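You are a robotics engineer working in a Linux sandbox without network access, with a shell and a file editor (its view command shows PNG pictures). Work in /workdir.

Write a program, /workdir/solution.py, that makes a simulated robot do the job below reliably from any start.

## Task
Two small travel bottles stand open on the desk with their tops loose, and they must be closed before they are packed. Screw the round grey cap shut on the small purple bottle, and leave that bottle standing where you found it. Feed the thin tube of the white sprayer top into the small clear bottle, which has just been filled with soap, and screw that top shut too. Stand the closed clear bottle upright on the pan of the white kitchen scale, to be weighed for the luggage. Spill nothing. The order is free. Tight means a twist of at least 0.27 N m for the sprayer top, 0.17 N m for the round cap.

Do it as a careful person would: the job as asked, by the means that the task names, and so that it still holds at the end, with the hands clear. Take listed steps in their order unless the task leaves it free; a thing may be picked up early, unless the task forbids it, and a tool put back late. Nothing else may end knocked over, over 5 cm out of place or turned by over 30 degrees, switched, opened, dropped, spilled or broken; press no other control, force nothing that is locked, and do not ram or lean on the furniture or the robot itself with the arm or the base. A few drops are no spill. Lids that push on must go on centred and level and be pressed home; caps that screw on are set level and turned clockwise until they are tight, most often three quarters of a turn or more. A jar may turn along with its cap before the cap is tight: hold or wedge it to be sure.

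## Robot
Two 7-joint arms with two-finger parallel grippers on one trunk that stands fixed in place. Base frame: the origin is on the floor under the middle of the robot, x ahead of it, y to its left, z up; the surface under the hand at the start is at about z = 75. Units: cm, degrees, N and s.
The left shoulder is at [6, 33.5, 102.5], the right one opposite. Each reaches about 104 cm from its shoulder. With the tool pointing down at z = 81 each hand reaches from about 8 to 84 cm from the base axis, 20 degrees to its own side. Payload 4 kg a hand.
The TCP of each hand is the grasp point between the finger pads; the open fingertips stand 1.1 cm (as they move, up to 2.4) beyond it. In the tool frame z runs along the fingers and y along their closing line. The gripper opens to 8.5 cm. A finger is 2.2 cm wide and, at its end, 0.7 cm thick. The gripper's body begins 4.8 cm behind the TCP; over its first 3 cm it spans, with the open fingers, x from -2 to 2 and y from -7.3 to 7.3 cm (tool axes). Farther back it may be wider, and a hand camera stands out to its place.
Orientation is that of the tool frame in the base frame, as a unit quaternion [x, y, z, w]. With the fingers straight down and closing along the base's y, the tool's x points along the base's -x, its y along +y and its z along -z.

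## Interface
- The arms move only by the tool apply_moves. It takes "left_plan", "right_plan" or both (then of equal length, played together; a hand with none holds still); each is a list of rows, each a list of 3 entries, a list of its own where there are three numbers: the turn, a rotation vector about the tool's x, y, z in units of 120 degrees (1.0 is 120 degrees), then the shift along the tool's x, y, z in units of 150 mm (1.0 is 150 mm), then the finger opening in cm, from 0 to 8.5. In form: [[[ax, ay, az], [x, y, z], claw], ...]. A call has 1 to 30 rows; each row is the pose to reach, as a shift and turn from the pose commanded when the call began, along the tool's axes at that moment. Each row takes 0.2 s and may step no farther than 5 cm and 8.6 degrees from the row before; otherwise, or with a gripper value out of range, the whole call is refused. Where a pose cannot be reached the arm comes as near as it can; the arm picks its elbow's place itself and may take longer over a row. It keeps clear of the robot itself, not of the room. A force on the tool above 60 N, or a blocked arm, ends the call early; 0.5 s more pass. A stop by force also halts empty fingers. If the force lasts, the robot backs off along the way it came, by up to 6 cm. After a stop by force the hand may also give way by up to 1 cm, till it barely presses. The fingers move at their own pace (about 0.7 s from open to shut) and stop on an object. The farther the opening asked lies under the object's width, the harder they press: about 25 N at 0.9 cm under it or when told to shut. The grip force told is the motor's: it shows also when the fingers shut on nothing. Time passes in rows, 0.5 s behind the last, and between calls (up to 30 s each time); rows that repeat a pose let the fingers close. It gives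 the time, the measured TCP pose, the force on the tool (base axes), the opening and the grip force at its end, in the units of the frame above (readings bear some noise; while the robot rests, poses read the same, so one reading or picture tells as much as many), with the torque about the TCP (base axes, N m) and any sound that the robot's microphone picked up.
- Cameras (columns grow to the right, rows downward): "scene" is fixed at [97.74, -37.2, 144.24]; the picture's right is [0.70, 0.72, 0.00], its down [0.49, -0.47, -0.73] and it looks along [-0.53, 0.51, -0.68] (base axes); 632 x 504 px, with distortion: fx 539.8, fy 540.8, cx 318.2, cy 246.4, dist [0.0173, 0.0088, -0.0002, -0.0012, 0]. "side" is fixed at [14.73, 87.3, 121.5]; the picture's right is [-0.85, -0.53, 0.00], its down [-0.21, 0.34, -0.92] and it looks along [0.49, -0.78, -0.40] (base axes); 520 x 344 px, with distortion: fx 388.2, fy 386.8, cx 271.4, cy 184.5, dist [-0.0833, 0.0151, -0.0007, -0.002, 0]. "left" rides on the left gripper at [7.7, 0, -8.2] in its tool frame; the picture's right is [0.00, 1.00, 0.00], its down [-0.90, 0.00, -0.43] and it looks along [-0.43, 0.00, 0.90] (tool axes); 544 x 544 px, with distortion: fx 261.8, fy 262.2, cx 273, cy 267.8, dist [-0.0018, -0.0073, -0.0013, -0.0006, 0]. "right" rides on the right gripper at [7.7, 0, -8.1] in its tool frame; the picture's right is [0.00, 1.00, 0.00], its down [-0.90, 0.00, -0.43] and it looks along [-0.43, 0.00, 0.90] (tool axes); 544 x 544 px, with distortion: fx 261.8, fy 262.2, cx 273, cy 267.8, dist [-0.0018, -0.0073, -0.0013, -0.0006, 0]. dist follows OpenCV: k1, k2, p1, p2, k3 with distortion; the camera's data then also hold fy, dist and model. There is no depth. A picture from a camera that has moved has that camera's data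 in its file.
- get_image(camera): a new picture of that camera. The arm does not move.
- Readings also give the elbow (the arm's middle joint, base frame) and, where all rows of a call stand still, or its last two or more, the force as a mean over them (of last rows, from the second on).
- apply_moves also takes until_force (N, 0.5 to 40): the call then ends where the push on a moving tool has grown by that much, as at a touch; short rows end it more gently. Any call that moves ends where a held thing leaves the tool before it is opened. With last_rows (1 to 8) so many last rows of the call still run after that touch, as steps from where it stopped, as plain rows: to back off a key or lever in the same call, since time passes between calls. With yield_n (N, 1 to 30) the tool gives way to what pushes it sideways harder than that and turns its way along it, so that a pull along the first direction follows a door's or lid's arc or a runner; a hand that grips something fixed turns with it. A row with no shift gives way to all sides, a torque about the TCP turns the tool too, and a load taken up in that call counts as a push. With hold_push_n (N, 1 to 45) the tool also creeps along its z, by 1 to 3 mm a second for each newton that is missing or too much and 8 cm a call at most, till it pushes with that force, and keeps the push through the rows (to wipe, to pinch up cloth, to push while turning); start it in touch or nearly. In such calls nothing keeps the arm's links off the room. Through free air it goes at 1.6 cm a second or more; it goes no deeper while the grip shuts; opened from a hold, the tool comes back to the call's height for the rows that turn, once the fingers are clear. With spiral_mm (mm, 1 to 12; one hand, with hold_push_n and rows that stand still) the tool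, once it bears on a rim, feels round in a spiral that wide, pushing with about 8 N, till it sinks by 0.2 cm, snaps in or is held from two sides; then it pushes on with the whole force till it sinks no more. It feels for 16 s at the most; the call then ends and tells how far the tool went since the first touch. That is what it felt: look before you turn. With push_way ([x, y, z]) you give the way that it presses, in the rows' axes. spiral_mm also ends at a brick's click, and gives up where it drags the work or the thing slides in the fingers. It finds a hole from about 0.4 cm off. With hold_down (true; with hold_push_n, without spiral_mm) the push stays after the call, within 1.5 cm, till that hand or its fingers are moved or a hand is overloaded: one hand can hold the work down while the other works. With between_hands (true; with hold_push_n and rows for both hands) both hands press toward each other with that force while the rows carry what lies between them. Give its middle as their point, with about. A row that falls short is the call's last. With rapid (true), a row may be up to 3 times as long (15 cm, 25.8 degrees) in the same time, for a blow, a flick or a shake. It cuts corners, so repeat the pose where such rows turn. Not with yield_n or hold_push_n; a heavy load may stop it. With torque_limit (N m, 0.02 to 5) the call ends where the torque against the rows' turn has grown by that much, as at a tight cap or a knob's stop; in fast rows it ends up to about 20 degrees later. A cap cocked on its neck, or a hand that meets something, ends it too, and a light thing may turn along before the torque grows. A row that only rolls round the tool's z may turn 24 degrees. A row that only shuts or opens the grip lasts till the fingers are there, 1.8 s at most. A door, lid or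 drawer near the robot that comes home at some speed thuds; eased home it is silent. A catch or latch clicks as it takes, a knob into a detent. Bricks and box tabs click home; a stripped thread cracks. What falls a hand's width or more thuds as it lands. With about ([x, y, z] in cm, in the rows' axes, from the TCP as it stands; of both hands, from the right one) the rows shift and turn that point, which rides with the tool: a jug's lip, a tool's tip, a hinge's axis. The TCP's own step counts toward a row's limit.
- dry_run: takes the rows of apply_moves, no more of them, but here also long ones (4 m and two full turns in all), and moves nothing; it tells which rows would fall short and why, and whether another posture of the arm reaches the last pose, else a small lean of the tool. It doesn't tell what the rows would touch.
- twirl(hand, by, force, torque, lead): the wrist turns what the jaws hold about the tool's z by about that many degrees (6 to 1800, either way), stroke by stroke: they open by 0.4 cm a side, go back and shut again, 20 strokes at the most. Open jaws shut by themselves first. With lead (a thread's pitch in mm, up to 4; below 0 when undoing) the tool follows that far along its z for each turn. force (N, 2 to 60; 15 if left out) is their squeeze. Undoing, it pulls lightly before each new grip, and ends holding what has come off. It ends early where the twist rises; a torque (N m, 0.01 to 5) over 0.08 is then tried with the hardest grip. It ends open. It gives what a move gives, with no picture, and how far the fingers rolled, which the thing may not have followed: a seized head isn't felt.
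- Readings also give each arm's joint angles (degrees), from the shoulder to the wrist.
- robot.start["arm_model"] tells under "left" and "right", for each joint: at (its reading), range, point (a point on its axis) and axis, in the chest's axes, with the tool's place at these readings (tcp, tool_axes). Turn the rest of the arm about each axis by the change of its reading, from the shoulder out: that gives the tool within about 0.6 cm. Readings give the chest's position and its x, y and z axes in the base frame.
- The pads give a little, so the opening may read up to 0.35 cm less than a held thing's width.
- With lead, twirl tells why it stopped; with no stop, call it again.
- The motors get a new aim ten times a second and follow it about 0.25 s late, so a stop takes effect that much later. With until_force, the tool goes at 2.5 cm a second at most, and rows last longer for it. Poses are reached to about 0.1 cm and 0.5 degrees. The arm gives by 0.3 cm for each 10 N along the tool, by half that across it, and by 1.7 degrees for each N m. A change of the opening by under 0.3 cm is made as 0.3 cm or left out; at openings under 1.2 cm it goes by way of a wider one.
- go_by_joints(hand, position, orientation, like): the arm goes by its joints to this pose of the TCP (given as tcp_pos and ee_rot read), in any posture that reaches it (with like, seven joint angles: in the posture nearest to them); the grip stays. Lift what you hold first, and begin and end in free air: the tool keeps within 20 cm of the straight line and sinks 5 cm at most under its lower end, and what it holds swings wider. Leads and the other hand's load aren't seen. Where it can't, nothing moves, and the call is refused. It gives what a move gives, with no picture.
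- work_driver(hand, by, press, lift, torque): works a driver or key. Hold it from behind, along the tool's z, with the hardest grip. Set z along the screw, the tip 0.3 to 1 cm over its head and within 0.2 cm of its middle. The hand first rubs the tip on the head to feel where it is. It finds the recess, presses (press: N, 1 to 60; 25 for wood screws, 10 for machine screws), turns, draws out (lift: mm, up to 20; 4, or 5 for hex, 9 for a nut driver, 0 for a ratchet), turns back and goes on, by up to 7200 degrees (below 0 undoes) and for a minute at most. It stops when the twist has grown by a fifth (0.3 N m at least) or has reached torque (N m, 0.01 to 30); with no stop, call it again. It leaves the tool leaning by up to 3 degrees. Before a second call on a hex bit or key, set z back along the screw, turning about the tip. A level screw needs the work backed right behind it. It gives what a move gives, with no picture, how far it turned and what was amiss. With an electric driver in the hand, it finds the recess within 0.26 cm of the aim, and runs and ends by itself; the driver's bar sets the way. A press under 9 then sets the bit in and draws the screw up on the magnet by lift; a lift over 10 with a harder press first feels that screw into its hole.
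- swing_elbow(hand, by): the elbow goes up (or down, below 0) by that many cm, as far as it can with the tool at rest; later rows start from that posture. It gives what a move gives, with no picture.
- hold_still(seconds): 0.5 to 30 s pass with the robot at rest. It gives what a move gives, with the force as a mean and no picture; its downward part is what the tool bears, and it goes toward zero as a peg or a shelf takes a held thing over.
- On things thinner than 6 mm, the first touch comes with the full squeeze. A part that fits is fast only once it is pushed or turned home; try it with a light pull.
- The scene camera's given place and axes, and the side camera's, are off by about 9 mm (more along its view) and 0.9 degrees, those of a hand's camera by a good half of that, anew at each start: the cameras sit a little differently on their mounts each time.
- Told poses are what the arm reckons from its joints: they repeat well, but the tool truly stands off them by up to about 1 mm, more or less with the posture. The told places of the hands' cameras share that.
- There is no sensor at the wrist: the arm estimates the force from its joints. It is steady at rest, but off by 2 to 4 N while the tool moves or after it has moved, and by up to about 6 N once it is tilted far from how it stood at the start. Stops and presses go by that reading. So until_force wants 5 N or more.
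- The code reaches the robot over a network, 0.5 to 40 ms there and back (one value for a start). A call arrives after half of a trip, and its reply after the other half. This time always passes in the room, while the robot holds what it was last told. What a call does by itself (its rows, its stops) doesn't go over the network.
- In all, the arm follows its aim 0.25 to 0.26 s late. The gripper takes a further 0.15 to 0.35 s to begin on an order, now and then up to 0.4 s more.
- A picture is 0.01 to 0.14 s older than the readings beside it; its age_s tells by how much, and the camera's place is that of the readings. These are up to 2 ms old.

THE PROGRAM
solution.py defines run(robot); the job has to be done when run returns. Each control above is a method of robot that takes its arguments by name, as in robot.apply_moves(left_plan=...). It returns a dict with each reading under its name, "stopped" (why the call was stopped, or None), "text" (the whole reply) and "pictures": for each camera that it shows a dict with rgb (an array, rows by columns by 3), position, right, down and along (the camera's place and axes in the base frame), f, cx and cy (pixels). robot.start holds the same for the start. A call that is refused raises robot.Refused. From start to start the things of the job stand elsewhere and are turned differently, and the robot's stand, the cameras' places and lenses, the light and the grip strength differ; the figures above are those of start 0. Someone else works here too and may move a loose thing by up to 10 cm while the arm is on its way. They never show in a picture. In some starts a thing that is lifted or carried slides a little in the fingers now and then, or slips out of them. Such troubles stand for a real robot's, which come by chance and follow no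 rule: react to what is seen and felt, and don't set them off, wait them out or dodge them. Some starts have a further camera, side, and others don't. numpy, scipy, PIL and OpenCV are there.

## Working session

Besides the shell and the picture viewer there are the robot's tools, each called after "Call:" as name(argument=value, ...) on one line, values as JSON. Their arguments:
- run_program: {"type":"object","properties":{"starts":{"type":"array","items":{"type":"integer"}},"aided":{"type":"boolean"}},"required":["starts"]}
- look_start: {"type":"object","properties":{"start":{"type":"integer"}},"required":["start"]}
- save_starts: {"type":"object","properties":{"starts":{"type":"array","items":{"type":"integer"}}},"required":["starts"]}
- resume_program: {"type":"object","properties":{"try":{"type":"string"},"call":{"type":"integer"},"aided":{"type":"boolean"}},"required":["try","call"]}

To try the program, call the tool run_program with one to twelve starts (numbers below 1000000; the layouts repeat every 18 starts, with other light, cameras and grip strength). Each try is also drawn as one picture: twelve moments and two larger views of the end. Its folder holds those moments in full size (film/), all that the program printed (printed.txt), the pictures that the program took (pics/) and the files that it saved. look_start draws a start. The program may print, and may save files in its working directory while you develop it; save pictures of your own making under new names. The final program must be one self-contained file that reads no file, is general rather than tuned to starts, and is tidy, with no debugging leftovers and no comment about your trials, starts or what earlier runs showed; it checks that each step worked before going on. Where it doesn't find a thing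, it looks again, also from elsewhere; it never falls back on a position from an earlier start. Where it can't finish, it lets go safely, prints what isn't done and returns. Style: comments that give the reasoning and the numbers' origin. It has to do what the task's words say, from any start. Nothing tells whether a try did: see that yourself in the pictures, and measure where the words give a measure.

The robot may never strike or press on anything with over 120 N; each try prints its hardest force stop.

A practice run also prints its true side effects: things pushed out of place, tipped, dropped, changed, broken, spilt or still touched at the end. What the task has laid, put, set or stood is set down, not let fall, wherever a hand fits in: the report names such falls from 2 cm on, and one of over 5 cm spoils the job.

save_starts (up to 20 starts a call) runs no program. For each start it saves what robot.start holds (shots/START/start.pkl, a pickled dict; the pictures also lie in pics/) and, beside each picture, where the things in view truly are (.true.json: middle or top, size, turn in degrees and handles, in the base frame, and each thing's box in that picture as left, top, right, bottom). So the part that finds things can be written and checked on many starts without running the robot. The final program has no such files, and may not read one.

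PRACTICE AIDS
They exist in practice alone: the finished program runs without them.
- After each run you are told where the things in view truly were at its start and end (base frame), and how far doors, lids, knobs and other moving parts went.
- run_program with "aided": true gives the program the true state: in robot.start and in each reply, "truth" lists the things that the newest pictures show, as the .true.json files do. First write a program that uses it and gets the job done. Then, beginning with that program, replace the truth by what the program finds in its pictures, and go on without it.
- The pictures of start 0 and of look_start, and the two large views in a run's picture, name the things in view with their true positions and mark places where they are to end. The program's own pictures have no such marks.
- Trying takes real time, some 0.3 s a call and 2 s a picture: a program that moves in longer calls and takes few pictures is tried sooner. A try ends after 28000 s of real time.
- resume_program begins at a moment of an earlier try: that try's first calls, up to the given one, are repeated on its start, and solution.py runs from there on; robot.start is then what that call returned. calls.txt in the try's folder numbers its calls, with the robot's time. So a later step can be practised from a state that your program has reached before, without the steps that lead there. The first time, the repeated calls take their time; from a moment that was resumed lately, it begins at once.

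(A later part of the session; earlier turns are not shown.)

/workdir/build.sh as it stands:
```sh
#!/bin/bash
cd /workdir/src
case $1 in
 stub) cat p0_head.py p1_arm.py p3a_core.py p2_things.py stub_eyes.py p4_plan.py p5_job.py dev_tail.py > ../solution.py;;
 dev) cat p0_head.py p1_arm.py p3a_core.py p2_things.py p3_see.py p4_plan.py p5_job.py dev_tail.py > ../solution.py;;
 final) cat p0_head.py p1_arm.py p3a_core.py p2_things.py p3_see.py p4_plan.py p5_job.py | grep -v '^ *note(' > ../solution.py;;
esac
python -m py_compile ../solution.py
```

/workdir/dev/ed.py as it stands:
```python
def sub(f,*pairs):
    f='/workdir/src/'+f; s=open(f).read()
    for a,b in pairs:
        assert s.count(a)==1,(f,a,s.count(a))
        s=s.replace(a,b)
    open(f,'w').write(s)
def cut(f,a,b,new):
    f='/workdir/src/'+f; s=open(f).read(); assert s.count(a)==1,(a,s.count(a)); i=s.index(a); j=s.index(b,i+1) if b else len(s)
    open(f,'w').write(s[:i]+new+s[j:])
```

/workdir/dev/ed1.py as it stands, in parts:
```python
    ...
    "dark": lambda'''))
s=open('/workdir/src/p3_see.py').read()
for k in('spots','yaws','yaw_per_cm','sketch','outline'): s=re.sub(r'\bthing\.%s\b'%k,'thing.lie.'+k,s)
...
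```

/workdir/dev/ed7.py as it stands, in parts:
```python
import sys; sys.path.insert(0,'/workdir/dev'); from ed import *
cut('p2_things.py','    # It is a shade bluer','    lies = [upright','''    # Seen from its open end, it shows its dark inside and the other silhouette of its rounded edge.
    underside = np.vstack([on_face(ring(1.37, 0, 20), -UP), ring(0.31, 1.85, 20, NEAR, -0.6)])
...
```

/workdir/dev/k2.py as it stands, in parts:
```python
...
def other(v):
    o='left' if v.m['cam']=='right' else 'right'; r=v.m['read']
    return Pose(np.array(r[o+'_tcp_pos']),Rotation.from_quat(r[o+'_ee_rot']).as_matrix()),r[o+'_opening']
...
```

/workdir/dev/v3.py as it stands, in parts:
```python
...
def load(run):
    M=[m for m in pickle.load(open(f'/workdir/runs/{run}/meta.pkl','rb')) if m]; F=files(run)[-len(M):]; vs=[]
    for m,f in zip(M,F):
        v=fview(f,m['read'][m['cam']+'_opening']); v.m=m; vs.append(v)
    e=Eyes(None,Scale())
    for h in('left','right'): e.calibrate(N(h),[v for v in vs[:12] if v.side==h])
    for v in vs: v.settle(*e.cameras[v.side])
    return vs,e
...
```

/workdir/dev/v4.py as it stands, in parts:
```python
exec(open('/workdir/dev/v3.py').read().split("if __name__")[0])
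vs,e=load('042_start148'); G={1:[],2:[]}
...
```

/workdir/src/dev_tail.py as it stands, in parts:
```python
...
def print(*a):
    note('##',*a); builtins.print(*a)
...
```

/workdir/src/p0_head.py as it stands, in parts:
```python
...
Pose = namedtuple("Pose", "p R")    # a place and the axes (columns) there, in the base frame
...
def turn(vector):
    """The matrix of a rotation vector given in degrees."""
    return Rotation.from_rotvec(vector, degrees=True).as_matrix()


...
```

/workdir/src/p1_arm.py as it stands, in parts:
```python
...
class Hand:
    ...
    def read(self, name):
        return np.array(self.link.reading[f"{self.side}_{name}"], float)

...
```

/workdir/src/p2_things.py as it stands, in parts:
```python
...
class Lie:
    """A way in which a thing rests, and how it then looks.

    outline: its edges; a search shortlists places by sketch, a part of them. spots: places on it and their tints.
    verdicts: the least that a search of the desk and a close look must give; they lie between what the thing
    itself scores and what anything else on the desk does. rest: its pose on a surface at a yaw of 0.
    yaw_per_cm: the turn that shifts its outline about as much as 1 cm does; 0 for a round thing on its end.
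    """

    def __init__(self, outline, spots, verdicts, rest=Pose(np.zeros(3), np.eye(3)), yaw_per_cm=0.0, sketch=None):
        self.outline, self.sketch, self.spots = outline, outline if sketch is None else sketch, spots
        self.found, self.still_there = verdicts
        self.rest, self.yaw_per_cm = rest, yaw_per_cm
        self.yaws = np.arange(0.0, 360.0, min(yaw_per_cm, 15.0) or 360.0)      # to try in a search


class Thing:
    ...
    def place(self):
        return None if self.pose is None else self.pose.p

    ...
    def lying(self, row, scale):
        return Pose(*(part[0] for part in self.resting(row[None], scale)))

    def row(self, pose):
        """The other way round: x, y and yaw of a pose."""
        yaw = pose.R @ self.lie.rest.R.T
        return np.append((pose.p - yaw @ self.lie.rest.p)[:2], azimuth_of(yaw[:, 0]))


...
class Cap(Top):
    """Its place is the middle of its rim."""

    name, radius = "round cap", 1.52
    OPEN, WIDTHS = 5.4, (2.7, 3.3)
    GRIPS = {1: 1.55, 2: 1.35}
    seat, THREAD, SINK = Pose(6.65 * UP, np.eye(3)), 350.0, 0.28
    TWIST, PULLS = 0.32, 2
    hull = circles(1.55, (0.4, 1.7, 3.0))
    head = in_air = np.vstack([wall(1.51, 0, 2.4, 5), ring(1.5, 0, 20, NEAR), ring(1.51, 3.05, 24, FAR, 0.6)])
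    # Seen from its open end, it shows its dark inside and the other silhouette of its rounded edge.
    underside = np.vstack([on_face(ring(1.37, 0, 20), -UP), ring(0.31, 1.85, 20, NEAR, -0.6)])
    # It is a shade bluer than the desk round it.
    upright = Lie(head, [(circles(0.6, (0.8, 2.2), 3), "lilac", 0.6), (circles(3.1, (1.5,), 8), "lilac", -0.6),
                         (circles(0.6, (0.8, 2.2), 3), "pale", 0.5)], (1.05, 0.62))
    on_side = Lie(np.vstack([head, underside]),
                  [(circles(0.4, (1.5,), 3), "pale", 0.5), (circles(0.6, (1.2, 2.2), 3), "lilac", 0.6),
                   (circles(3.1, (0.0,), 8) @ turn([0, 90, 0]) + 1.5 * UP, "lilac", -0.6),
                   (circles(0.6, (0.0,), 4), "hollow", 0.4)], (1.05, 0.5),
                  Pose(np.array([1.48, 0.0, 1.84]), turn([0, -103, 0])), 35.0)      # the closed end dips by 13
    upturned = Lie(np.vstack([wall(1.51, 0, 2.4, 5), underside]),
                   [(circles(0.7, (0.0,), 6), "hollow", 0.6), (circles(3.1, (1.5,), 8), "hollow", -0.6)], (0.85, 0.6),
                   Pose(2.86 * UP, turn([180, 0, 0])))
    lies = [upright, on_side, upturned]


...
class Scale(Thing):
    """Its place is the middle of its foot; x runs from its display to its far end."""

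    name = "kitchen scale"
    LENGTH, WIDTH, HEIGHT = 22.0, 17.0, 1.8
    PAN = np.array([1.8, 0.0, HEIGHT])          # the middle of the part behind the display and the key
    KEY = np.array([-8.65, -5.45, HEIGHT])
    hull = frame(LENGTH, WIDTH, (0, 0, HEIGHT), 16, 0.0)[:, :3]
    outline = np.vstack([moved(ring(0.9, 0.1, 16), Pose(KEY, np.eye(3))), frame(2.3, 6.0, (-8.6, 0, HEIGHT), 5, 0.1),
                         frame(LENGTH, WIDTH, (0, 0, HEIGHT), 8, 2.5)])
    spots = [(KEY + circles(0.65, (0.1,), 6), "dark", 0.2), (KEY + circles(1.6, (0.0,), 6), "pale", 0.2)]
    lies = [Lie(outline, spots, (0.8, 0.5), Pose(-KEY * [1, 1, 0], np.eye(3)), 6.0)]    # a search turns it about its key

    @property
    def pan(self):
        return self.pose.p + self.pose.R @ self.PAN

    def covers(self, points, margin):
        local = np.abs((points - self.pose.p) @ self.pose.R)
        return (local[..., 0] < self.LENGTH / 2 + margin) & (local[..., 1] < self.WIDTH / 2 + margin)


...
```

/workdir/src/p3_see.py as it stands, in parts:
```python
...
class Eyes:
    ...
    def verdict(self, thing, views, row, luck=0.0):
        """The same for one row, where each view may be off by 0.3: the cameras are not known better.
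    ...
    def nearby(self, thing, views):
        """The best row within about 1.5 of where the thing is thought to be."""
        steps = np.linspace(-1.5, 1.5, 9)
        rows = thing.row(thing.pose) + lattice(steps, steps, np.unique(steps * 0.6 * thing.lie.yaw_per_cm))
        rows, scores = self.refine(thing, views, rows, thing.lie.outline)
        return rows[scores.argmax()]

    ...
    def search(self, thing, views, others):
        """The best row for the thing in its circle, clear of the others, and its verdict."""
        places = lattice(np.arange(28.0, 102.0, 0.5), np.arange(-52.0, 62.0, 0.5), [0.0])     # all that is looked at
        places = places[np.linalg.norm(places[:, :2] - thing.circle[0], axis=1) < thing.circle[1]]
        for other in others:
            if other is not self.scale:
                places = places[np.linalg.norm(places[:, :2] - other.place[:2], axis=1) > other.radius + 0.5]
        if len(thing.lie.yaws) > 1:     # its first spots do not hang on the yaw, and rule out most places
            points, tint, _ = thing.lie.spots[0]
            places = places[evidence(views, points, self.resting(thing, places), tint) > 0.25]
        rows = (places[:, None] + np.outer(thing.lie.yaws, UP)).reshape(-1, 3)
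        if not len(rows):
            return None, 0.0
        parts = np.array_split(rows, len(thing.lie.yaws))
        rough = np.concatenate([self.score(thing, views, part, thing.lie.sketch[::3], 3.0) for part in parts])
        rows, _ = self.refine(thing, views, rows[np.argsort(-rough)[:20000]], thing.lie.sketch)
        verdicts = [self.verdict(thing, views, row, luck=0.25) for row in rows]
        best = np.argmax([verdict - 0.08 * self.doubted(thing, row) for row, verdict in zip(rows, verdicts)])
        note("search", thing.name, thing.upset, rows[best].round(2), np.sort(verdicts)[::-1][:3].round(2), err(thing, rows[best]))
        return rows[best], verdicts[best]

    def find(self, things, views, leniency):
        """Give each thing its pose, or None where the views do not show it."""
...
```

```bash
cd /workdir; ls runs | tail -20; cat src/dev_tail.py; cat dev/hook_drop.py; for d in runs/044*; do echo $d; ls $d; done | head -40
```

```text
036_start88
036_start89
038_start104
038_start122
038_start140
038_start86
039_start144
039_start145
039_start146
039_start147
039_start148
039_start149
040_start148
040_start149
041_start148
042_start148
043_start149
044_start150
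044_start151
044_start82

# ---- development wrapper
import builtins, pickle, time, traceback
TRUTH={}; TAG=['']; META=[]
def note(*a):
    with open("log.txt","a") as f: builtins.print(*a,file=f)
def print(*a):
    note('##',*a); builtins.print(*a)
def tagof():
    import sys
    f=sys._getframe(2); names=[]
    while f and len(names)<4:
        n=f.f_code.co_name
        if n not in('shoot','<listcomp>','call'): names.append(n)
        f=f.f_back
    return ' '.join(names[:2])
def dbg(job,holder,bottle):
    if not AIDED[0]: return ''
    job.link.robot._r and job.link.robot.take(job.link.robot._r.get_image(camera=holder.side)); META.append(None)
    A,B=(TRUTH[n] for n in (("round cap","cooling lotion bottle") if bottle is job.purple else ("sprayer top","travel spray bottle")))
    return 'rel %.0f bot %.0f tilt %d z %.1f'%(wrap(A["yaw"]-B["yaw"]),B["yaw"],B["tilt"],A["centre"][2])
AIDED=[False]
NAMES={'purple bottle':'cooling lotion bottle','clear bottle':'travel spray bottle','round cap':'round cap'}
def true_pose(T,thing):
    if thing.name=='sprayer top':
        a=unit(T['sprayer button']['axis']); return np.array(T['clear sprayer hood']['centre'])+1.9*a,a
    if thing.name=='kitchen scale': return np.array(T['kitchen scale pan']['top'])-[1.8,0,1.8],np.array([0.,0,1])
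    if thing.name=='round cap' and thing.upset: return np.array(T['round cap']['centre']),UP
    t=T[NAMES[thing.name]]; h={'round cap':1.55,'purple bottle':3.75,'clear bottle':3.9}[thing.name]
    return np.array(t['centre'])-[0,0,h],UP
def err(thing,row):
    if not AIDED[0]: return ''
    try: p,a=true_pose(TRUTH,thing)
    except KeyError: return '?'
    if thing.name=='kitchen scale': p=np.array(TRUTH['kitchen scale tare button']['centre'])
    return 'err %s'%(row[:2]-p[:2]).round(2)+(' %.0f'%wrap(row[2]-azimuth_of(a)) if thing.name=='sprayer top' else '')
def err2(top,bottle,pose):
    if not AIDED[0]: return ''
    p,a=true_pose(TRUTH,top); b,_=true_pose(TRUTH,bottle); e=pose.p-bottle.place-(p-b)
    return 'err %s tip %s'%(e.round(2),(e+6.65*(pose.R[:,2]-a))[:2].round(2))
class Spy:
    def state(s):
        j=s.job
        return dict(poses={t.name:t.pose and tuple(t.pose) for t in j.things},upset={t.name:t.upset for t in j.things},capped={b.name:b.capped for b in(j.purple,j.clear)},held={h.side:h.held and (h.held.name,tuple(h.in_hand)) for h in j.hands})
    def __init__(s,robot): s._r=robot; s.start=robot.start; s.Refused=robot.Refused; s.last=robot.start; s.n=0; s.seen={}; s.take(robot.start); s.job=None
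    def take(s,r):
        for t in r.get('truth') or []: TRUTH[t['name']]=t
    def __getattr__(s,name):
        f=getattr(s._r,name)
        def call(**kw):
            try: r=f(**kw)
            except s.Refused as e:
                note('REFUSED',str(e)[:60],*[np.round(v) for k,v in kw.items() if k in('position','like')]); raise
            s.n+=1
            if name=='get_image':
                s.take(r)
                p=r['pictures'][kw['camera']]
                META.append(dict(n=s.n,cam=kw['camera'],tag=tagof(),pic={k:v for k,v in p.items() if k!='rgb'},truth=dict(TRUTH),state=s.state(),read={k:v for k,v in s.last.items() if k not in('pictures','text','truth')}))
                if r.get('truth') and s.job: s.watch({t['name'] for t in r['truth']})
                return r
            s.last=r
            hs=[h for h in('left','right') if h+'_plan' in kw or kw.get('hand')==h]
            ex=' '.join(x for x in r['text'].split('\n') if not x.startswith(('left','right','chest','t:')))[:160]
            note('%d t%.0f'%(s.n,r['t']),name[:2],*['%s n%d p%s q%s o%.2f/%.0f F%s'%(h[0],len(kw.get(h+'_plan',[])),np.round(r[h+'_tcp_pos'],1),np.round(r[h+'_joint angles']).astype(int),r[h+'_opening'],r[h+'_finger_force'],np.round(r[h+'_wrist_force']).astype(int)) for h in hs],r['stopped'] or '',ex)
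            return r
        return call
    def watch(s,names):
        j=s.job
        for th,n in((j.purple,'cooling lotion bottle'),(j.clear,'travel spray bottle'),(j.cap,'round cap'),(j.sprayer,'clear sprayer hood'),(j.scale,'kitchen scale pan')):
            t=TRUTH.get(n)
            if not t or n not in names: continue
            p=np.array(t.get('centre') or t.get('top')); h=next((h for h in j.hands if h.held is th),None)
            key=(h.side if h else None)
            if h: p=(p-h.pose.p)@h.pose.R
            old=s.seen.get(n)
            if old and old[0]==key and np.linalg.norm(old[1]-p)<0.35: continue
            if old and old[0]==key: note('   WATCH',n,'in',key,old[1].round(2),'->',p.round(2),'tilt',t.get('tilt'),'yaw',t.get('yaw'))
            s.seen[n]=(key,p)
def run(robot):
    AIDED[0]=bool(robot.start.get('truth')); spy=Spy(robot)
    if 'arm_model' not in robot.start: builtins.print('no arm model'); robot.start['arm_model']=pickle.load(open('/workdir/shots/0/start.pkl','rb'))['arm_model']
    job=Job(spy); spy.job=job; t0=time.time()
    if robot.start['t']>1:
        job.cap.touched=job.sprayer.touched=True
        job.purple.capped=job.purple.tight=robot.start['t']>250
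    if 'hook' in globals(): hook(job)
    try: job.run()
    except Exception: print(traceback.format_exc()[-900:])
    note('END real %.0f cpu %.0f'%(time.time()-t0,time.process_time()))
    pickle.dump(META,open('meta.pkl','wb'))

def hook(job):
    g=np.random.default_rng(int(job.link.reading['pictures']['scene']['f']*1000)); job.cap.touched=job.sprayer.touched=True
    drops=0; fresh=False
    for _ in range(16):
        try:
            if not fresh:
                job.survey(); fresh=True; t=TRUTH['round cap']
                builtins.print('seen',job.cap.upset,job.cap.pose and job.cap.row(job.cap.pose).round(1),'true',t['centre'],t['tilt'])
                if job.cap.pose is None: break
            if job.cap.upset:
                u=job.cap.upset; ok=job.make_room(job.purple); builtins.print(' relay',u,'->',job.cap.upset,ok,'true tilt',TRUTH['round cap']['tilt'])
                if not ok: break
                continue
            if drops==3: break
            hand,plan=min(((h,p) for h in job.hands for p in job.planner.picks(h,job.cap,job.planner.room())),key=lambda x:x[1].cost)
            job.grasp(hand,job.cap,plan); hand.way_out=[plan.route[0]]; drops+=1
            hand.move(shifted(hand.pose,g.uniform(6,11)*UP)); hand.move(Pose(hand.pose.p,hand.pose.R@turn([0,g.choice([-1,1])*g.uniform(20,45),0])))
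            hand.grip(6); job.cap.forget(); hand.held=None; job.withdraw(hand); fresh=False
        except (Setback,Unfinished) as e:
            print('trouble',e); job.release(); fresh=False
    job.run=lambda: None
runs/044_start150
calls.txt
film
film.png
log.txt
meta.pkl
pics
printed.txt
solution.py
runs/044_start151
calls.txt
film
film.png
log.txt
meta.pkl
pics
printed.txt
solution.py
runs/044_start82
calls.txt
film
film.png
log.txt
meta.pkl
pics
printed.txt
solution.py
```

```bash
cd /workdir; cat dev/mc.py | head -330
```

```text
import os; os.environ['OPENBLAS_NUM_THREADS']='1'
import pickle,numpy as np,time,sys,traceback,builtins,copy
exec(''.join(open(f'/workdir/src/{f}.py').read() for f in('p0_head','p1_arm','p3a_core','p2_things','p3_see','p4_plan','p5_job')))
START=pickle.load(open('/workdir/shots/0/start.pkl','rb')); START.pop('pictures',None)
LOG=[]
def note(*a): pass
def print(*a): LOG.append(' '.join(map(str,a)).replace('Trouble in ','').replace('closing the ','').replace(' where it was found',''))
def upset_of(t,p): return int(np.argmin([abs(l.rest.R[2,2]-p.R[2,2]) for l in t.lies]))
def square(t,p):
    z=p.R[:,2]; l=t.lie; yaw=azimuth_of(z)-azimuth_of(l.rest.R[:,2]) if l.yaw_per_cm and isinstance(t,Top) else azimuth_of(p.R[:,0]) if isinstance(t,Scale) else 0
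    return t.row(Pose(p.p,turn(yaw*UP)@l.rest.R))
class FakeEyes:
    def __init__(s,link,scale): s.R=link.robot; s.doubts=[]; s.scale=scale
    def shoot(s,hand): pass
    def calibrate(s,*a): pass
    def find(s,things,views,len_):
        for t in things:
            if t.pose is not None: t.forget(NEARBY)
            p=s.R.T.get(t); t.upset=upset_of(t,p)
            if p is not None and t not in s.R.on and np.linalg.norm(t.row(p)[:2]-t.circle[0])<t.circle[1]: t.pose=noisy(t,p,s.scale,.15)
    def confirm(s,t,views,insist=True):
        p=s.R.T[t]
        if np.linalg.norm(p.p-t.place)>1.6 or upset_of(t,p)!=t.upset:
            if insist: raise Setback(f'the {t.name} is not where it was')
        else: t.pose=noisy(t,p,s.scale,.07)
    def sight_stood(s,hand): hand.held.pose=Pose(s.R.T[hand.held].p,np.eye(3)); hand.in_hand=seen_from(hand.pose,hand.held.pose)
    def sight_carried(s,hand): pass
    def sight_top(s,hand,holder): hand.in_hand=seen_from(hand.pose,s.R.T[hand.held])
Eyes=FakeEyes
OFF=np.zeros(3)
def bare_desk(views):
    P=lattice(np.arange(44.0, 68.0, 4.0), np.arange(-32.0, 33.0, 4.0), [DESK]); Q=P-OFF
    return list(P[(Q[:,0]>44.5)&(Q[:,0]<64)&(Q[:,1]>-33)])
NG=np.random.default_rng(0)
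def noisy(t,p,scale,e):
    q=t.lying((t.row(p)+NG.normal(size=3)*[e,e,e*.5*t.lie.yaw_per_cm])*[1,1,t.lie.yaw_per_cm>0],None); q.p[2]=p.p[2]; return q
TARGET={}
_g=Job.grasp
def _grasp(j,hand,thing,plan): TARGET[hand.side]=thing; _g(j,hand,thing,plan)
Job.grasp=_grasp
class Fake:
    class Refused(Exception): pass
    def __init__(s):
        s.start=copy.deepcopy(START); s.C={h:Chain(START,h) for h in('left','right')}
        s.q={h:s.C[h].at.astype(float) for h in s.C}; s.o={h:8.5 for h in s.C}; s.att={h:None for h in s.C}; s.T={}; s.on={}; s.turned={}; s.n=0; s.hits={}; s.event=None
    def pose(s,h): t=s.C[h].forward(s.q[h][None])[0]; return Pose(t.p[0],t.R[0])
    def reply(s,**k):
        r=dict(stopped=None,**k) if 'stopped' not in k else k; s.n+=1
        if s.n>3000: raise RuntimeError('endless')
        for h in s.C:
            p=s.pose(h); r.update({h+'_tcp_pos':p.p,h+'_ee_rot':Rotation.from_matrix(p.R).as_quat(),h+'_joint angles':s.q[h],h+'_opening':s.o[h]})
        return r
    def follow(s,h):
        P=s.pose(h)
        if s.att[h]: t,loc=s.att[h]; s.T[t]=carried(P,loc)
        for top,b in s.on.items(): s.T[top]=carried(s.T[b],top.seat)
        mine=s.att[h] and s.att[h][0]
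        for t,p in s.T.items():
            if t is mine or s.on.get(t) is mine and mine or np.linalg.norm(p.p-P.p)>35: continue
            hull=circles(t.radius,np.linspace(.5,t.mouth,8)) if isinstance(t,Bottle) else t.hull
            pts=hull@p.R.T+p.p; g=box_gaps(hand_boxes(s.o[h]+(.9 if (getattr(t,'top',0) is mine or getattr(t,'top',0) in s.on or t in s.on or t is TARGET.get(h)) else 0)),(pts-P.p)@P.R).min()
            if isinstance(mine,Bottle): a=s.T[mine].p; near=pts[pts[:,2]>a[2]+.1]; g=min(g,np.linalg.norm(near[:,:2]-a[:2],axis=1).min(initial=9)-mine.radius)
            if g<=0: s.hits.setdefault((h[0],t.name),s.n)
    def go_by_joints(s,hand,position,orientation,like):
        q,miss=s.C[hand].solve(Pose(np.array([position]),Rotation.from_quat(orientation).as_matrix()[None]),np.array([like]),8)
        if miss[0]>.5: raise s.Refused('no way')
        for x in np.linspace(s.q[hand],q[0],6)[1:]: s.q[hand]=x; s.follow(hand)
        if s.event and s.event(s,hand): return s.reply(stopped='the thing left the tool')
        return s.reply()
    def grip(s,h,o):
        P=s.pose(h)
        if o>s.o[h]+.05:
            s.o[h]=o
            if s.att[h]:
                t=s.att[h][0]; s.att[h]=None; p=s.T[t]
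                b=next((b for b in s.T if isinstance(b,Bottle) and b.top is t and np.linalg.norm(p.p-s.T[b].p-t.seat.p)<.6),None)
                if b: s.on[t]=b; s.turned[t]=0
                else:
                    with supposed(t,upset=upset_of(t,p)): new=t.lying(square(t,p),s.scale())
                    if new.R[:,2]@p.R[:,2]<.98 and isinstance(t,Top): LOG.append('ASKEW')
                    if np.linalg.norm(new.p-p.p)>1: LOG.append('FALL %s %.1f'%(t.name,np.linalg.norm(new.p-p.p)))
                    s.T[t]=new
        elif o<s.o[h]-.05 and not s.att[h]:
            if o==0 and h in TARGET:
                for x in np.linspace(s.o[h],2*TARGET[h].radius,5): s.o[h]=max(x,3.05); s.follow(h)
            s.o[h]=o; c=P.p+1.2*P.R[:,2]; best=None
            for t,p in s.T.items():
                if isinstance(t,Scale): continue
                lo,hi=(1,6) if isinstance(t,Bottle) else (1,3) if isinstance(t,Cap) else (-3,.3)
                d=np.linalg.norm(p.p+np.linspace(lo,hi,9)[:,None]*p.R[:,2]-c,axis=1).min()
                if d<1.6 and (not best or d<best[0]): best=(d,t)
            if best and o<2*best[1].radius:
                t=best[1]; s.o[h]=2*t.radius
                if t not in s.on: s.att[h]=(t,seen_from(P,s.T[t]))
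    def scale(s):
        t=next(t for t in s.T if isinstance(t,Scale)); c=Scale(); c.pose=s.T[t]; return c
    def apply_moves(s,until_force=None,**k):
        (name,rows),=k.items(); h=name[:-5]; P=s.pose(h); assert 1<=len(rows)<=30
        for w,d,o in rows:
            goal=Pose(P.p+P.R@d*15,P.R@turn(np.array(w)*120))
            s.q[h]=s.C[h].solve(stacked([goal]),s.q[h][None],6)[0][0]; s.grip(h,o); s.follow(h)
            if until_force and s.att[h]:
                t=s.att[h][0]; p=s.T[t].p
                if isinstance(t,Bottle): z=floor_under(p,s.scale(),t.radius)
                else: z=max([s.T[b].p[2]+t.seat.p[2] for b in s.T if isinstance(b,Bottle) and np.linalg.norm(s.T[b].p[:2]-p[:2])<1]+[0])
                if p[2]<z:
                    s.q[h]=s.C[h].solve(stacked([shifted(goal,(z-p[2])*UP)]),s.q[h][None],6)[0][0]; s.follow(h); return s.reply(stopped='touch')
        if s.event and s.event(s,h): return s.reply(stopped='the thing left the tool')
        return s.reply()
    def twirl(s,hand,by,force,torque,lead):
        s.grip(hand,s.o[hand]+1.3); c=s.pose(hand).p; t=min(s.on,key=lambda t:np.linalg.norm(s.T[t].p-c))
        r=min(by,t.THREAD-s.turned[t]); s.turned[t]+=r; P=s.pose(hand); s.o[hand]=2*t.radius+1.3
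        for a in np.linspace(0,r,6): s.q[hand]=s.C[hand].solve(stacked([Pose(P.p,P.R@turn([0,0,a]))]),s.q[hand][None],4)[0][0]
        return s.reply(**{'fingers rolled':r,'stopped':'twist' if r<by else None})
def clear_of(t,pose,T,gap=0.6):
    hull=lambda t,p:(t.hull@p.R.T+p.p)[:,:2]
    for o,p in T.items():
        if o is t: continue
        for a,pa,b,pb in((t,pose,o,p),(o,p,t,pose)):
            if isinstance(a,Scale):
                c=Scale(); c.pose=pa
                if c.covers(b.hull@pb.R.T+pb.p,gap).any(): return False
        if np.linalg.norm(hull(t,pose)[:,None]-hull(o,p),axis=2).min()<gap or np.linalg.norm(pose.p[:2]-p.p[:2])<2.5: return False
    return True
def trial(seed,mode):
    g=np.random.default_rng(seed); LOG.clear(); R=Fake(); j=Job(R); off=np.r_[g.choice([-5,0,5],2),0]; T=R.T; OFF[:]=off; NG.bit_generator.state=np.random.default_rng(seed).bit_generator.state
    T[j.cap]=j.cap.lying(off+[52,-12,0],None); T[j.sprayer]=j.sprayer.lying(off+[67.5,-5.5,56],None)
    for t,gen in((j.scale,lambda:[min(49.4,g.uniform(38,75)),g.uniform(-1,37),0]),(j.purple,lambda:[g.uniform(41,65),g.uniform(-35,30),0]),(j.clear,lambda:[g.uniform(69,85),g.uniform(-26,15),0])):
        while True:
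            p=t.lying(off+gen(),None)
            if clear_of(t,p,T): T[t]=p; break
    if mode=='l14':
        OFF[:]=off=np.array([0,-5.,0])
        for t,r in((j.cap,[52,-17,0]),(j.sprayer,[66.22,-19.65,200]),(j.scale,[49.4,4.6,0]),(j.purple,[62.7,-18.2,0]),(j.clear,[74.6,-29,0])): T[t]=t.lying(np.array(r,float),None)
    if mode=='near':
        b=[j.purple,j.purple,j.clear][seed%3]; t=[j.sprayer,j.cap,j.sprayer][seed%3]
        for _ in range(999):
            p=b.lying(t.row(T[t])*[1,1,0]+g.uniform(2.8,5.5)*heading(g.uniform(0,360)),None)
            if clear_of(b,p,T,.15): T[b]=p; break
    desc=' '.join('%s%s'%(t.name[:2],t.row(T[t]).round()[:2].astype(int)) for t in j.things)
    home=[T[j.purple].p]; what=['']
    def shove(t,far,yaw):
        for _ in range(99):
            p=t.lying(t.row(T[t])+far*heading(g.uniform(0,360))+[0,0,yaw*g.uniform(-1,1)],None)
            if clear_of(t,p,T) and 40<p.p[0]-off[0]<85 and p.p[1]-off[1]>-35: T[t]=p; break
        else: T[t]=t.lying(t.row(T[t]),None)
        what[0]+=' %s->%s'%(t.name,t.row(T[t]).round())
    if mode=='move':
        victim=j.things[g.integers(5)]
        def ev(R,h):
            if R.n>24 and R.att[h] is None and np.linalg.norm(R.pose(h).p-T[victim].p)<22 and victim not in R.on and not any(a and a[0] is victim for a in R.att.values()):
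                R.event=None; shove(victim,g.uniform(4,10),0 if victim is j.scale else 40); home[0]=T[j.purple].p if victim is j.purple else home[0]
        R.event=ev
    if mode in('drop','upset'):
        victim=j.things[g.integers(2,5)] if mode=='drop' else [j.cap,j.cap,j.sprayer][seed%3]; U=0 if mode=='drop' else [1,2,1][seed%3]
        def ev(R,h):
            if R.att[h] and R.att[h][0] is victim and T[victim].p[2]>75.8+1.5*isinstance(victim,Top) and g.random()<.4:
                R.event=None; R.att[h]=None; R.o[h]=0
                with supposed(victim,upset=U): shove(victim,g.uniform(0,12) if isinstance(victim,Top) else .5,180)
                return True
        R.event=ev
    t0=time.process_time()
    try: j.run()
    except Exception: LOG.append(traceback.format_exc()[-700:])
    ok=all(R.turned.get(t)==t.THREAD for t in(j.cap,j.sprayer)) and np.linalg.norm(T[j.purple].p-home[0])<1.5 and np.linalg.norm(T[j.clear].p-R.scale().pan)<3.5 and not any(R.att.values())
    return ok,'%d %s n%d %.0fs %s%s %s %s'%(seed,'ok' if ok else 'FAIL',R.n,time.process_time()-t0,desc,what[0],R.hits or '',LOG or ''),bool(R.hits or len(LOG)>(mode!='plain'))
if __name__=='__main__':
    import multiprocessing as mp,functools
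    mode=sys.argv[1]; seeds=range(int(sys.argv[2]),int(sys.argv[3])) if sys.argv[2][0]!=',' else [int(x) for x in sys.argv[2][1:].split(',')]; n=0
    with mp.Pool(2) as P:
        for ok,text,odd in P.imap(functools.partial(trial,mode=mode),seeds):
            n+=ok
            if odd or not ok or len(seeds)<9: builtins.print(text[:900],flush=True)
    builtins.print(n,'of',len(seeds))
```

```bash
cd /workdir; for s in 150 151 82; do echo == $s; grep -n -B9 -A1 'did not shut' runs/044_start$s/log.txt | cut -c1-190; done; echo; grep -h -A1 'confirm round cap' runs/044_start150/log.txt | grep -c .
```

```text
== 150
176-183 t367 go r n0 p[ 56.8 -12.4  91.6] q[21 38 -2 76  1 66 68] o5.42/0 F[0 0 0]  
177-confirm round cap 1.00 [-0.1 -0.2  0. ] err [-0.2   0.16]
178-185 t369 ap r n5 p[ 56.6 -12.5  82.6] q[21 45 -2 82  2 53 67] o5.42/0 F[0 1 0]  
179-confirm round cap 0.98 [ 0.04 -0.37  0.  ] err [-0.16 -0.21]
180-187 t370 ap r n3 p[ 56.7 -13.   78.5] q[20 48 -2 84  2 48 67] o5.42/0 F[0 0 1]  
181-confirm round cap 1.01 [-0.02  0.03  0.  ] err [-0.19 -0.17]
182-189 t371 ap r n1 p[ 56.7 -12.8  78.7] q[21 48 -2 84  2 48 67] o5.42/0 F[0 1 1]  
183-190 t373 ap r n1 p[ 56.8 -12.8  78.7] q[21 48 -2 84  2 48 67] o3.99/40 F[0 2 1]  
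184-191 t374 ap r n1 p[ 56.8 -12.8  78.7] q[21 48 -2 84  2 48 67] o5.35/0 F[0 2 1]  
185:## trouble the fingers did not shut on the round cap
186-192 t375 ap r n1 p[ 56.8 -12.8  78.7] q[21 48 -2 84  2 48 67] o6.96/0 F[0 1 1]  
== 151
145-153 t306 go r n0 p[59.6 -3.1 90.3] q[ 15  44   1  77 -36  58 -84] o5.44/0 F[-2  4 -2]  
146-confirm round cap 0.97 [0.31 0.22 0.67] err [0.23 0.44]
147-155 t307 ap r n5 p[60.  -1.8 82.1] q[ 15  51  -1  79 -38  49 -78] o5.44/0 F[0 4 0]  
148-confirm round cap 0.70 [-0.06  0.01 -1.92] err [0.18 0.44]
149-157 t309 ap r n3 p[59.8 -0.4 78. ] q[ 16  54  -3  80 -41  43 -77] o5.44/0 F[-1  3 -2]  
150-confirm round cap 0.91 [ -0.22  -0.36 -73.64] err [-0.05  0.08]
151-159 t311 ap r n10 p[58.7 -0.2 78. ] q[  57   50   32  102  -74   13 -134] o5.44/0 F[-1  2 -2]  
152-160 t313 ap r n1 p[58.7 -0.  78. ] q[  57   50   33  102  -74   13 -134] o3.55/30 F[-2  2 -1]  
153-161 t314 ap r n1 p[58.7 -0.  78. ] q[  57   50   33  102  -74   13 -134] o5.44/0 F[-2  2 -2]  
154:## trouble the fingers did not shut on the round cap
155-162 t316 ap r n1 p[58.7 -0.  78. ] q[  57   50   33  102  -74   13 -134] o7.03/0 F[-2  2 -2]  
== 82

107
```

```bash
cd /workdir; for s in 150 151 82; do echo == $s; grep -h 'search \(round cap\|kitchen\)' runs/044_start$s/log.txt | cut -c8-100 | awk '/kitchen/{if(k++)next}1'; done; cat dev/rf.py; cat dev/v3.py | head -50
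```

```text
== 150
kitchen scale 0 [54.37 35.37 -0.26] [1.2  1.19 1.19] err [-0.03 -0.03]
round cap 0 [ 56.7  -11.95   0.  ] [1.39 1.38 1.38] err [-0.3   0.05]
round cap 1 [ 56.83 -11.86  44.04] [1.15 1.15 1.15] err [-0.17  0.14]
round cap 2 [ 57.   -12.02   0.  ] [0.54 0.52 0.47] err [ 0.   -0.02]
round cap 0 [ 63.14 -20.46   0.  ] [1.15 1.15 1.15] err [0.24 0.04]
round cap 1 [54.62 33.59 86.2 ] [1.19 1.1  1.09] err [-8.28 54.09]
round cap 2 [ 62.79 -20.5    0.  ] [1.35 1.35 1.35] err [-0.11 -0.  ]
round cap 0 [ 59.19 -10.     0.  ] [1.07 1.06 1.06] err [-0.01 -0.  ]
round cap 1 [54.66 33.59 89.28] [1.16 1.14 1.07] err [-4.54 43.59]
round cap 2 [ 59.11 -10.02   0.  ] [1.44 1.44 1.44] err [-0.09 -0.02]
round cap 0 [ 56.91 -12.94   0.  ] [1.17 1.16 1.15] err [-0.39  0.06]
round cap 1 [ 57.06 -12.97 227.76] [1.64 1.63 1.62] err [-0.24  0.03]
round cap 2 [43.02 -8.    0.  ] [0.37 0.36 0.35] err [-14.28   5.  ]
round cap 0 [ 61.92 -12.72   0.  ] [1.11 1.11 1.09] err [0.12 0.08]
round cap 1 [54.27 33.61 87.65] [1.11 1.1  1.09] err [-7.53 46.41]
round cap 2 [ 61.88 -12.65   0.  ] [1.4 1.4 1.4] err [0.08 0.15]
== 151
kitchen scale 0 [49.38 32.57  0.  ] [1.15 1.14 0.45] err [-0.02 -0.03]
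round cap 0 [51.61 -6.94  0.  ] [1.33 1.33 1.32] err [-0.39  0.06]
round cap 1 [ 51.9   -6.67 345.53] [1.05 1.05 1.04] err [-0.1   0.33]
round cap 2 [51.77 -6.94  0.  ] [0.45 0.37 0.36] err [-0.23  0.06]
round cap 0 [ 61.2 -14.1   0. ] [0.97 0.97 0.96] err [-0.1  0.2]
round cap 1 [ 40.7    5.33 175.33] [1.02 1.   1.  ] err [-20.6   19.63]
round cap 2 [ 61.18 -14.14   0.  ] [1.35 1.35 1.22] err [-0.12  0.16]
round cap 0 [59.24 -0.11  0.  ] [0.96 0.95 0.95] err [-0.36 -0.21]
round cap 1 [59.52  0.32 91.65] [1.4  1.38 1.05] err [-0.08  0.22]
round cap 2 [38.21  1.36  0.  ] [0.37 0.36 0.35] err [-21.39   1.26]
round cap 0 [59.87  0.32  0.  ] [0.97 0.97 0.96] err [-0.53  0.42]
round cap 1 [60.34  0.11 87.12] [1.39 1.38 1.38] err [-0.06  0.21]
round cap 2 [61.46 -0.2   0.  ] [0.33 0.33 0.27] err [ 1.06 -0.1 ]
round cap 0 [55.55  2.97  0.  ] [1.3 1.3 1.3] err [-0.05 -0.03]
round cap 1 [55.45  3.08 -7.97] [1.08 1.07 1.07] err [-0.15  0.08]
round cap 2 [55.47  3.13  0.  ] [0.45 0.37 0.36] err [-0.13  0.13]
== 82
kitchen scale 0 [49.47  5.24  0.28] [1.25 0.52 0.51] err [ 0.07 -0.06]
round cap 0 [ 51.85 -12.12   0.  ] [1.38 1.38 1.38] err [-0.15 -0.12]
round cap 1 [ 51.88 -12.    56.33] [1.12 1.12 1.12] err [-0.12 -0.  ]
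round cap 2 [ 51.95 -12.03   0.  ] [0.49 0.37 0.37] err [-0.05 -0.03]
round cap 0 [ 53.49 -18.72   0.  ] [1.37 1.37 1.37] err [-0.11  0.08]
round cap 1 [ 53.54 -18.9  327.97] [1.05 1.04 1.03] err [-0.06 -0.1 ]
round cap 2 [ 53.49 -18.71   0.  ] [0.54 0.36 0.36] err [-0.11  0.09]
round cap 0 [ 51.7  -16.21   0.  ] [1.19 1.18 1.18] err [ 0.1  -0.11]
round cap 1 [ 51.96 -15.51 235.02] [1.1  1.07 1.06] err [0.36 0.59]
round cap 2 [ 51.55 -16.1    0.  ] [1.34 1.34 1.34] err [-0.05 -0.  ]
round cap 0 [51.49  0.45  0.  ] [1.   0.99 0.99] err [-0.51 -0.05]
round cap 1 [51.79  0.44 90.12] [1.42 1.42 1.37] err [-0.21 -0.06]
round cap 2 [54.67  1.    0.  ] [0.49 0.49 0.49] err [2.67 0.5 ]
# replay from an unaided run's pictures
import os; os.environ['OPENBLAS_NUM_THREADS']='1'
import sys,glob,json,pickle,time
exec(''.join(open(f'/workdir/src/{f}.py').read() for f in('p0_head','p1_arm','p3a_core','p2_things','p3_see','p4_plan')))
def note(*a): print(*a)
def err(*a): return ''
class N:
    def __init__(s,n): s.side=n
def cam(j): return Pose(np.array(j['position']),np.column_stack([j[a] for a in('right','down','along')]))
S0=pickle.load(open('/workdir/shots/0/start.pkl','rb'))
MOUNT={h:seen_from(Pose(np.array(S0[h+'_tcp_pos']),Rotation.from_quat(S0[h+'_ee_rot']).as_matrix()),cam(S0['pictures'][h])) for h in('left','right')}
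def fview(f,opening=8.51):
    j=json.load(open(f[:-4]+'.json')); j['rgb']=cv2.imread(f)[:,:,::-1].copy(); h='left' if 'left' in f else 'right'
    c=cam(j); R=Rotation.from_matrix(c.R@MOUNT[h].R.T).as_matrix(); v=View(j,Pose(c.p-R@MOUNT[h].p,R),opening); v.side=h; v.file=f; return v
def files(run): return [p for p in sorted(glob.glob(f'/workdir/runs/{run}/pics/*.png'),key=lambda p:int(os.path.basename(p).split('_')[0])) if not os.path.basename(p).startswith('000_')]
class W:
    def __init__(s,run,n=12):
        s.cap,s.sprayer,s.scale=Cap(),Sprayer(),Scale(); s.purple,s.clear=purple_bottle(s.cap),clear_bottle(s.sprayer)
        s.things=[s.scale,s.purple,s.clear,s.sprayer,s.cap]; s.eyes=Eyes(None,s.scale)
        s.views=[fview(f) for f in files(run)[:n]]
        for h in('left','right'): s.eyes.calibrate(N(h),[v for v in s.views[:12] if v.side==h])
        for v in s.views: v.settle(*s.eyes.cameras[v.side])
exec(open('/workdir/dev/rf.py').read())
sys.path.insert(0,'/workdir/dev'); from mont import mont
def load(run):
    M=[m for m in pickle.load(open(f'/workdir/runs/{run}/meta.pkl','rb')) if m]; F=files(run)[-len(M):]; vs=[]
    for m,f in zip(M,F):
        v=fview(f,m['read'][m['cam']+'_opening']); v.m=m; vs.append(v)
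    e=Eyes(None,Scale())
    for h in('left','right'): e.calibrate(N(h),[v for v in vs[:12] if v.side==h])
    for v in vs: v.settle(*e.cameras[v.side])
    return vs,e
def over(v,outline,pose,r=3.2,S=240,draw=True):
    c=pose.p+1.5*pose.R[:,2]; u=v.pixels(c); d=(c-v.camera.p)@v.camera.R[:,2]; s=r/d*262; k=S/(2*s)
    im=cv2.warpAffine(v.rgb[:,:,::-1].copy(),np.array([[k,0,S/2-k*u[0]],[0,k,S/2-k*u[1]]]),(S,S),flags=cv2.INTER_CUBIC); im=cv2.convertScaleAbs(im,alpha=1.4)
    a,b,_,_,sh=v.trace(outline,stacked([pose]))
    for x,y,z in zip(a[0],b[0],sh[0]):
        if z and draw: cv2.circle(im,(int(S/2+k*(x-u[0])),int(S/2+k*(y-u[1]))),1,(0,0,255),-1)
    return im
if __name__=='__main__':
    vs,e=load('042_start148'); ims=[]
    for v in vs[11:22]:
        st=v.m['state']; p=st['poses']['round cap']
        if p and st['upset']['round cap']:
            ims.append(over(v,Cap.lies[st['upset']['round cap']].outline,Pose(*p))); t=v.m['truth']['round cap']
    print(t); mont(ims,'/workdir/dev/o1.png',4)
```

```bash
cd /workdir; cp -r src src_old_v6pre; python - <<'E'
import sys; sys.path.insert(0,'/workdir/dev')
from ed import *
sub('p2_things.py',
("""    yaw_per_cm: the turn that shifts its outline about as much as 1 cm does; 0 for a round thing on its end.
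""","""    yaw_per_cm: the turn that counts as much as a shift by 1 cm when it is sought; 0 for a round thing on its end.
"""),
("""    on_side = Lie(np.vstack([head, underside]),
""","""    # On its side the closed end dips by 13. One close view hardly tells its yaw, so that may change only a little.
    on_side = Lie(np.vstack([head, underside]),
"""),
("""turn([0, -103, 0])), 35.0)      # the closed end dips by 13
""","""turn([0, -103, 0])), 10.0)
"""),
("""    name = "kitchen scale"
""","""    name, radius = "kitchen scale", 3.0         # round its dark key, which resembles a top's open end
"""))
sub('p3_see.py',
("""            if other is not self.scale:
                places = places[np.linalg.norm(places[:, :2] - other.place[:2], axis=1) > other.radius + 0.5]
""","""            places = places[np.linalg.norm(places[:, :2] - other.row(other.pose)[:2], axis=1) > other.radius + 0.5]
"""))
E
cat > dev/t6.py <<'E'
exec(open('/workdir/dev/v3.py').read().split("if __name__")[0])
for run in ('044_start150','044_start151'):
    vs,e=load(run); groups=[]; cur=[]
    for v in vs:
        if v.m['tag'].startswith('look'): cur.append(v)
        elif cur: groups.append(cur); cur=[]
    if cur: groups.append(cur)
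    def note(*a): pass
    e.find([e.scale],groups[0],1.0)
    for g in groups[1:]:
        c=Cap(); c.touched=True; out=[]; t0=time.time()
        for u in range(3):
            c.upset=u; r,v=e.search(c,g,[e.scale]); out.append('%s %.2f'%(r.round(1),v))
        t=g[-1].m['truth']['round cap']; print(run,len(g),*out,t['centre'],t['tilt'],'%.0fs'%(time.time()-t0))
    # close looks on the cap on its side
    cur=[]
    for v in vs:
        st=v.m['state']
        if v.m['tag'].startswith('grasp') and st['upset']['round cap']==1:
            c=Cap(); c.upset=1
            if not cur: P=Pose(*st['poses']['round cap'])
            c.pose=P; cur.append(v); was=c.row(P); r=e.nearby(c,cur); print('  close',len(cur),(r-was).round(1),'%.2f'%e.verdict(c,cur[-1:],r)); P=c.lying(r,None)
        else: cur=[]
E
python dev/t6.py
```

```text
044_start150 12 [ 63.1 -20.6   0. ] 1.18 [ 63.7 -20.7 158.2] 1.06 [ 62.8 -20.4   0. ] 1.35 [62.9, -20.5, 76.5] 180 16s
044_start150 12 [ 59.2 -10.    0. ] 1.07 [ 45.4 -17.5 175.3] 1.05 [ 59.2 -10.    0. ] 1.41 [59.2, -10.0, 76.5] 180 15s
044_start150 12 [ 57.  -13.1   0. ] 1.16 [ 57.2 -13.  226.1] 1.63 [ 76.5 -16.1   0. ] 0.91 [57.3, -13.0, 76.6] 103 15s
044_start150 12 [ 61.9 -12.7   0. ] 1.12 [ 62.1 -12.5 244.9] 1.06 [ 61.9 -12.7   0. ] 1.40 [61.8, -12.8, 76.5] 180 15s
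  close 1 [-0.2  0.1  0.6] 0.94
  close 2 [0. 0. 0.] 1.03
  close 3 [ 0.   0.  -2.2] 1.00
  close 1 [ 0.3 -0.4 -9.7] 0.98
  close 2 [ 0.1 -0.2 -1.4] 1.10
  close 3 [0.  0.  1.8] 1.22
  close 1 [ 0.  -0.2 -3.1] 1.51
  close 2 [0.  0.1 1.3] 1.50
  close 3 [-0.   0.  -0.5] 1.42
  close 1 [ 0.   0.2 -2.6] 0.93
  close 2 [-0.1 -0.3 -3.5] 1.32
  close 3 [0.1 0.1 1. ] 1.22
  close 1 [ 0.  -0.5 -4.7] 0.93
  close 2 [ 0.  -0.  -2.8] 0.98
  close 3 [ 0.  -0.1  0.8] 1.00
044_start151 12 [ 61.3 -14.1   0. ] 0.99 [ 40.6   5.4 175.8] 0.96 [ 61.3 -14.1   0. ] 1.35 [61.3, -14.3, 76.5] 180 14s
044_start151 12 [59.   0.6  0. ] 0.97 [59.4  0.3 88.7] 1.39 [78.2 -5.8  0. ] 0.82 [59.6, 0.1, 76.6] 103 15s
044_start151 12 [60.   0.4  0. ] 1.02 [60.2  0.1 84. ] 1.40 [78.2 -5.8  0. ] 0.82 [60.4, -0.1, 76.6] 103 15s
044_start151 12 [55.4  3.2  0. ] 1.32 [ 55.5   3.1 336.6] 1.03 [45.3 11.4  0. ] 0.82 [55.6, 3.0, 76.5] 0 15s
  close 1 [  0.7  -0.7 -11.8] 0.85
  close 2 [ 0.   0.  -7.8] 0.98
  close 3 [-0.   0.  -2.2] 0.89
  close 1 [0.4 0.1 2.3] 0.97
  close 2 [-0.1 -0.  -3.6] 0.73
  close 3 [-0.1  0.  -2.4] 0.87
  close 1 [0.4 0.1 0.8] 0.86
  close 2 [-0.1  0.  -3.6] 0.80
  close 3 [-0.   0.  -0.7] 0.94
```

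```bash
cd /workdir; (time python dev/mc.py upset 0 24; python dev/mc.py l14 0 4) 2>&1 | cut -c1-330 | tail -20
```

```text
7 ok n206 22s ki[54 28] pu[ 51 -15] cl[ 88 -26] sp[72 -6] ro[ 57 -12] round cap->[ 51. -15. -20.] {('r', 'purple bottle'): 73} ['purple bottle: the right hand was stopped: the thing left the tool']
18 ok n233 19s ki[54 10] pu[48 28] cl[83  0] sp[72 -6] ro[ 57 -12] round cap->[ 49.  24. 127.] {('r', 'round cap'): 38} ['purple bottle: the left arm was stopped: the thing left the tool']
20 ok n259 28s ki[54 -1] pu[ 59 -13] cl[ 75 -27] sp[ 72 -10] ro[ 57 -17] sprayer top->[ 63. -26. -96.] {('l', 'sprayer top'): 125} ['clear bottle: the right hand was stopped: the thing left the tool']
24 of 24

real	3m49.121s
user	7m32.126s
sys	0m0.738s
0 ok n144 5s ki[49  5] pu[ 63 -18] cl[ 75 -29] sp[ 66 -20] ro[ 52 -17]  
1 ok n144 5s ki[49  5] pu[ 63 -18] cl[ 75 -29] sp[ 66 -20] ro[ 52 -17]  
2 ok n145 5s ki[49  5] pu[ 63 -18] cl[ 75 -29] sp[ 66 -20] ro[ 52 -17]  
3 ok n145 5s ki[49  5] pu[ 63 -18] cl[ 75 -29] sp[ 66 -20] ro[ 52 -17]  
4 of 4
```

```bash
cd /workdir; ./build.sh final; python dev/unused.py; cp solution.py dev/final_v6.py; wc solution.py; grep -n 'note(\|err(\|AIDED' solution.py; awk 'length>120' solution.py | wc -l
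```

```text
long 871 121
1975 lines
  1974  12814 101362 solution.py
1
```

```bash
cd /workdir; sed -n 871p solution.py
```

```text
    lies = [Lie(outline, spots, (0.8, 0.5), Pose(-KEY * [1, 1, 0], np.eye(3)), 6.0)]    # a search turns it about its key
```

```bash
cd /workdir; python - <<'E'
import sys; sys.path.insert(0,'/workdir/dev')
from ed import *
sub('p2_things.py',("6.0)]    # a search turns it about its key","6.0)]    # searches turn it about its key"))
E
./build.sh final; python dev/unused.py; cp solution.py dev/final_v6.py; rm -rf src_old_v6pre; cp -r src src_old_v6
```

```text
1975 lines
```

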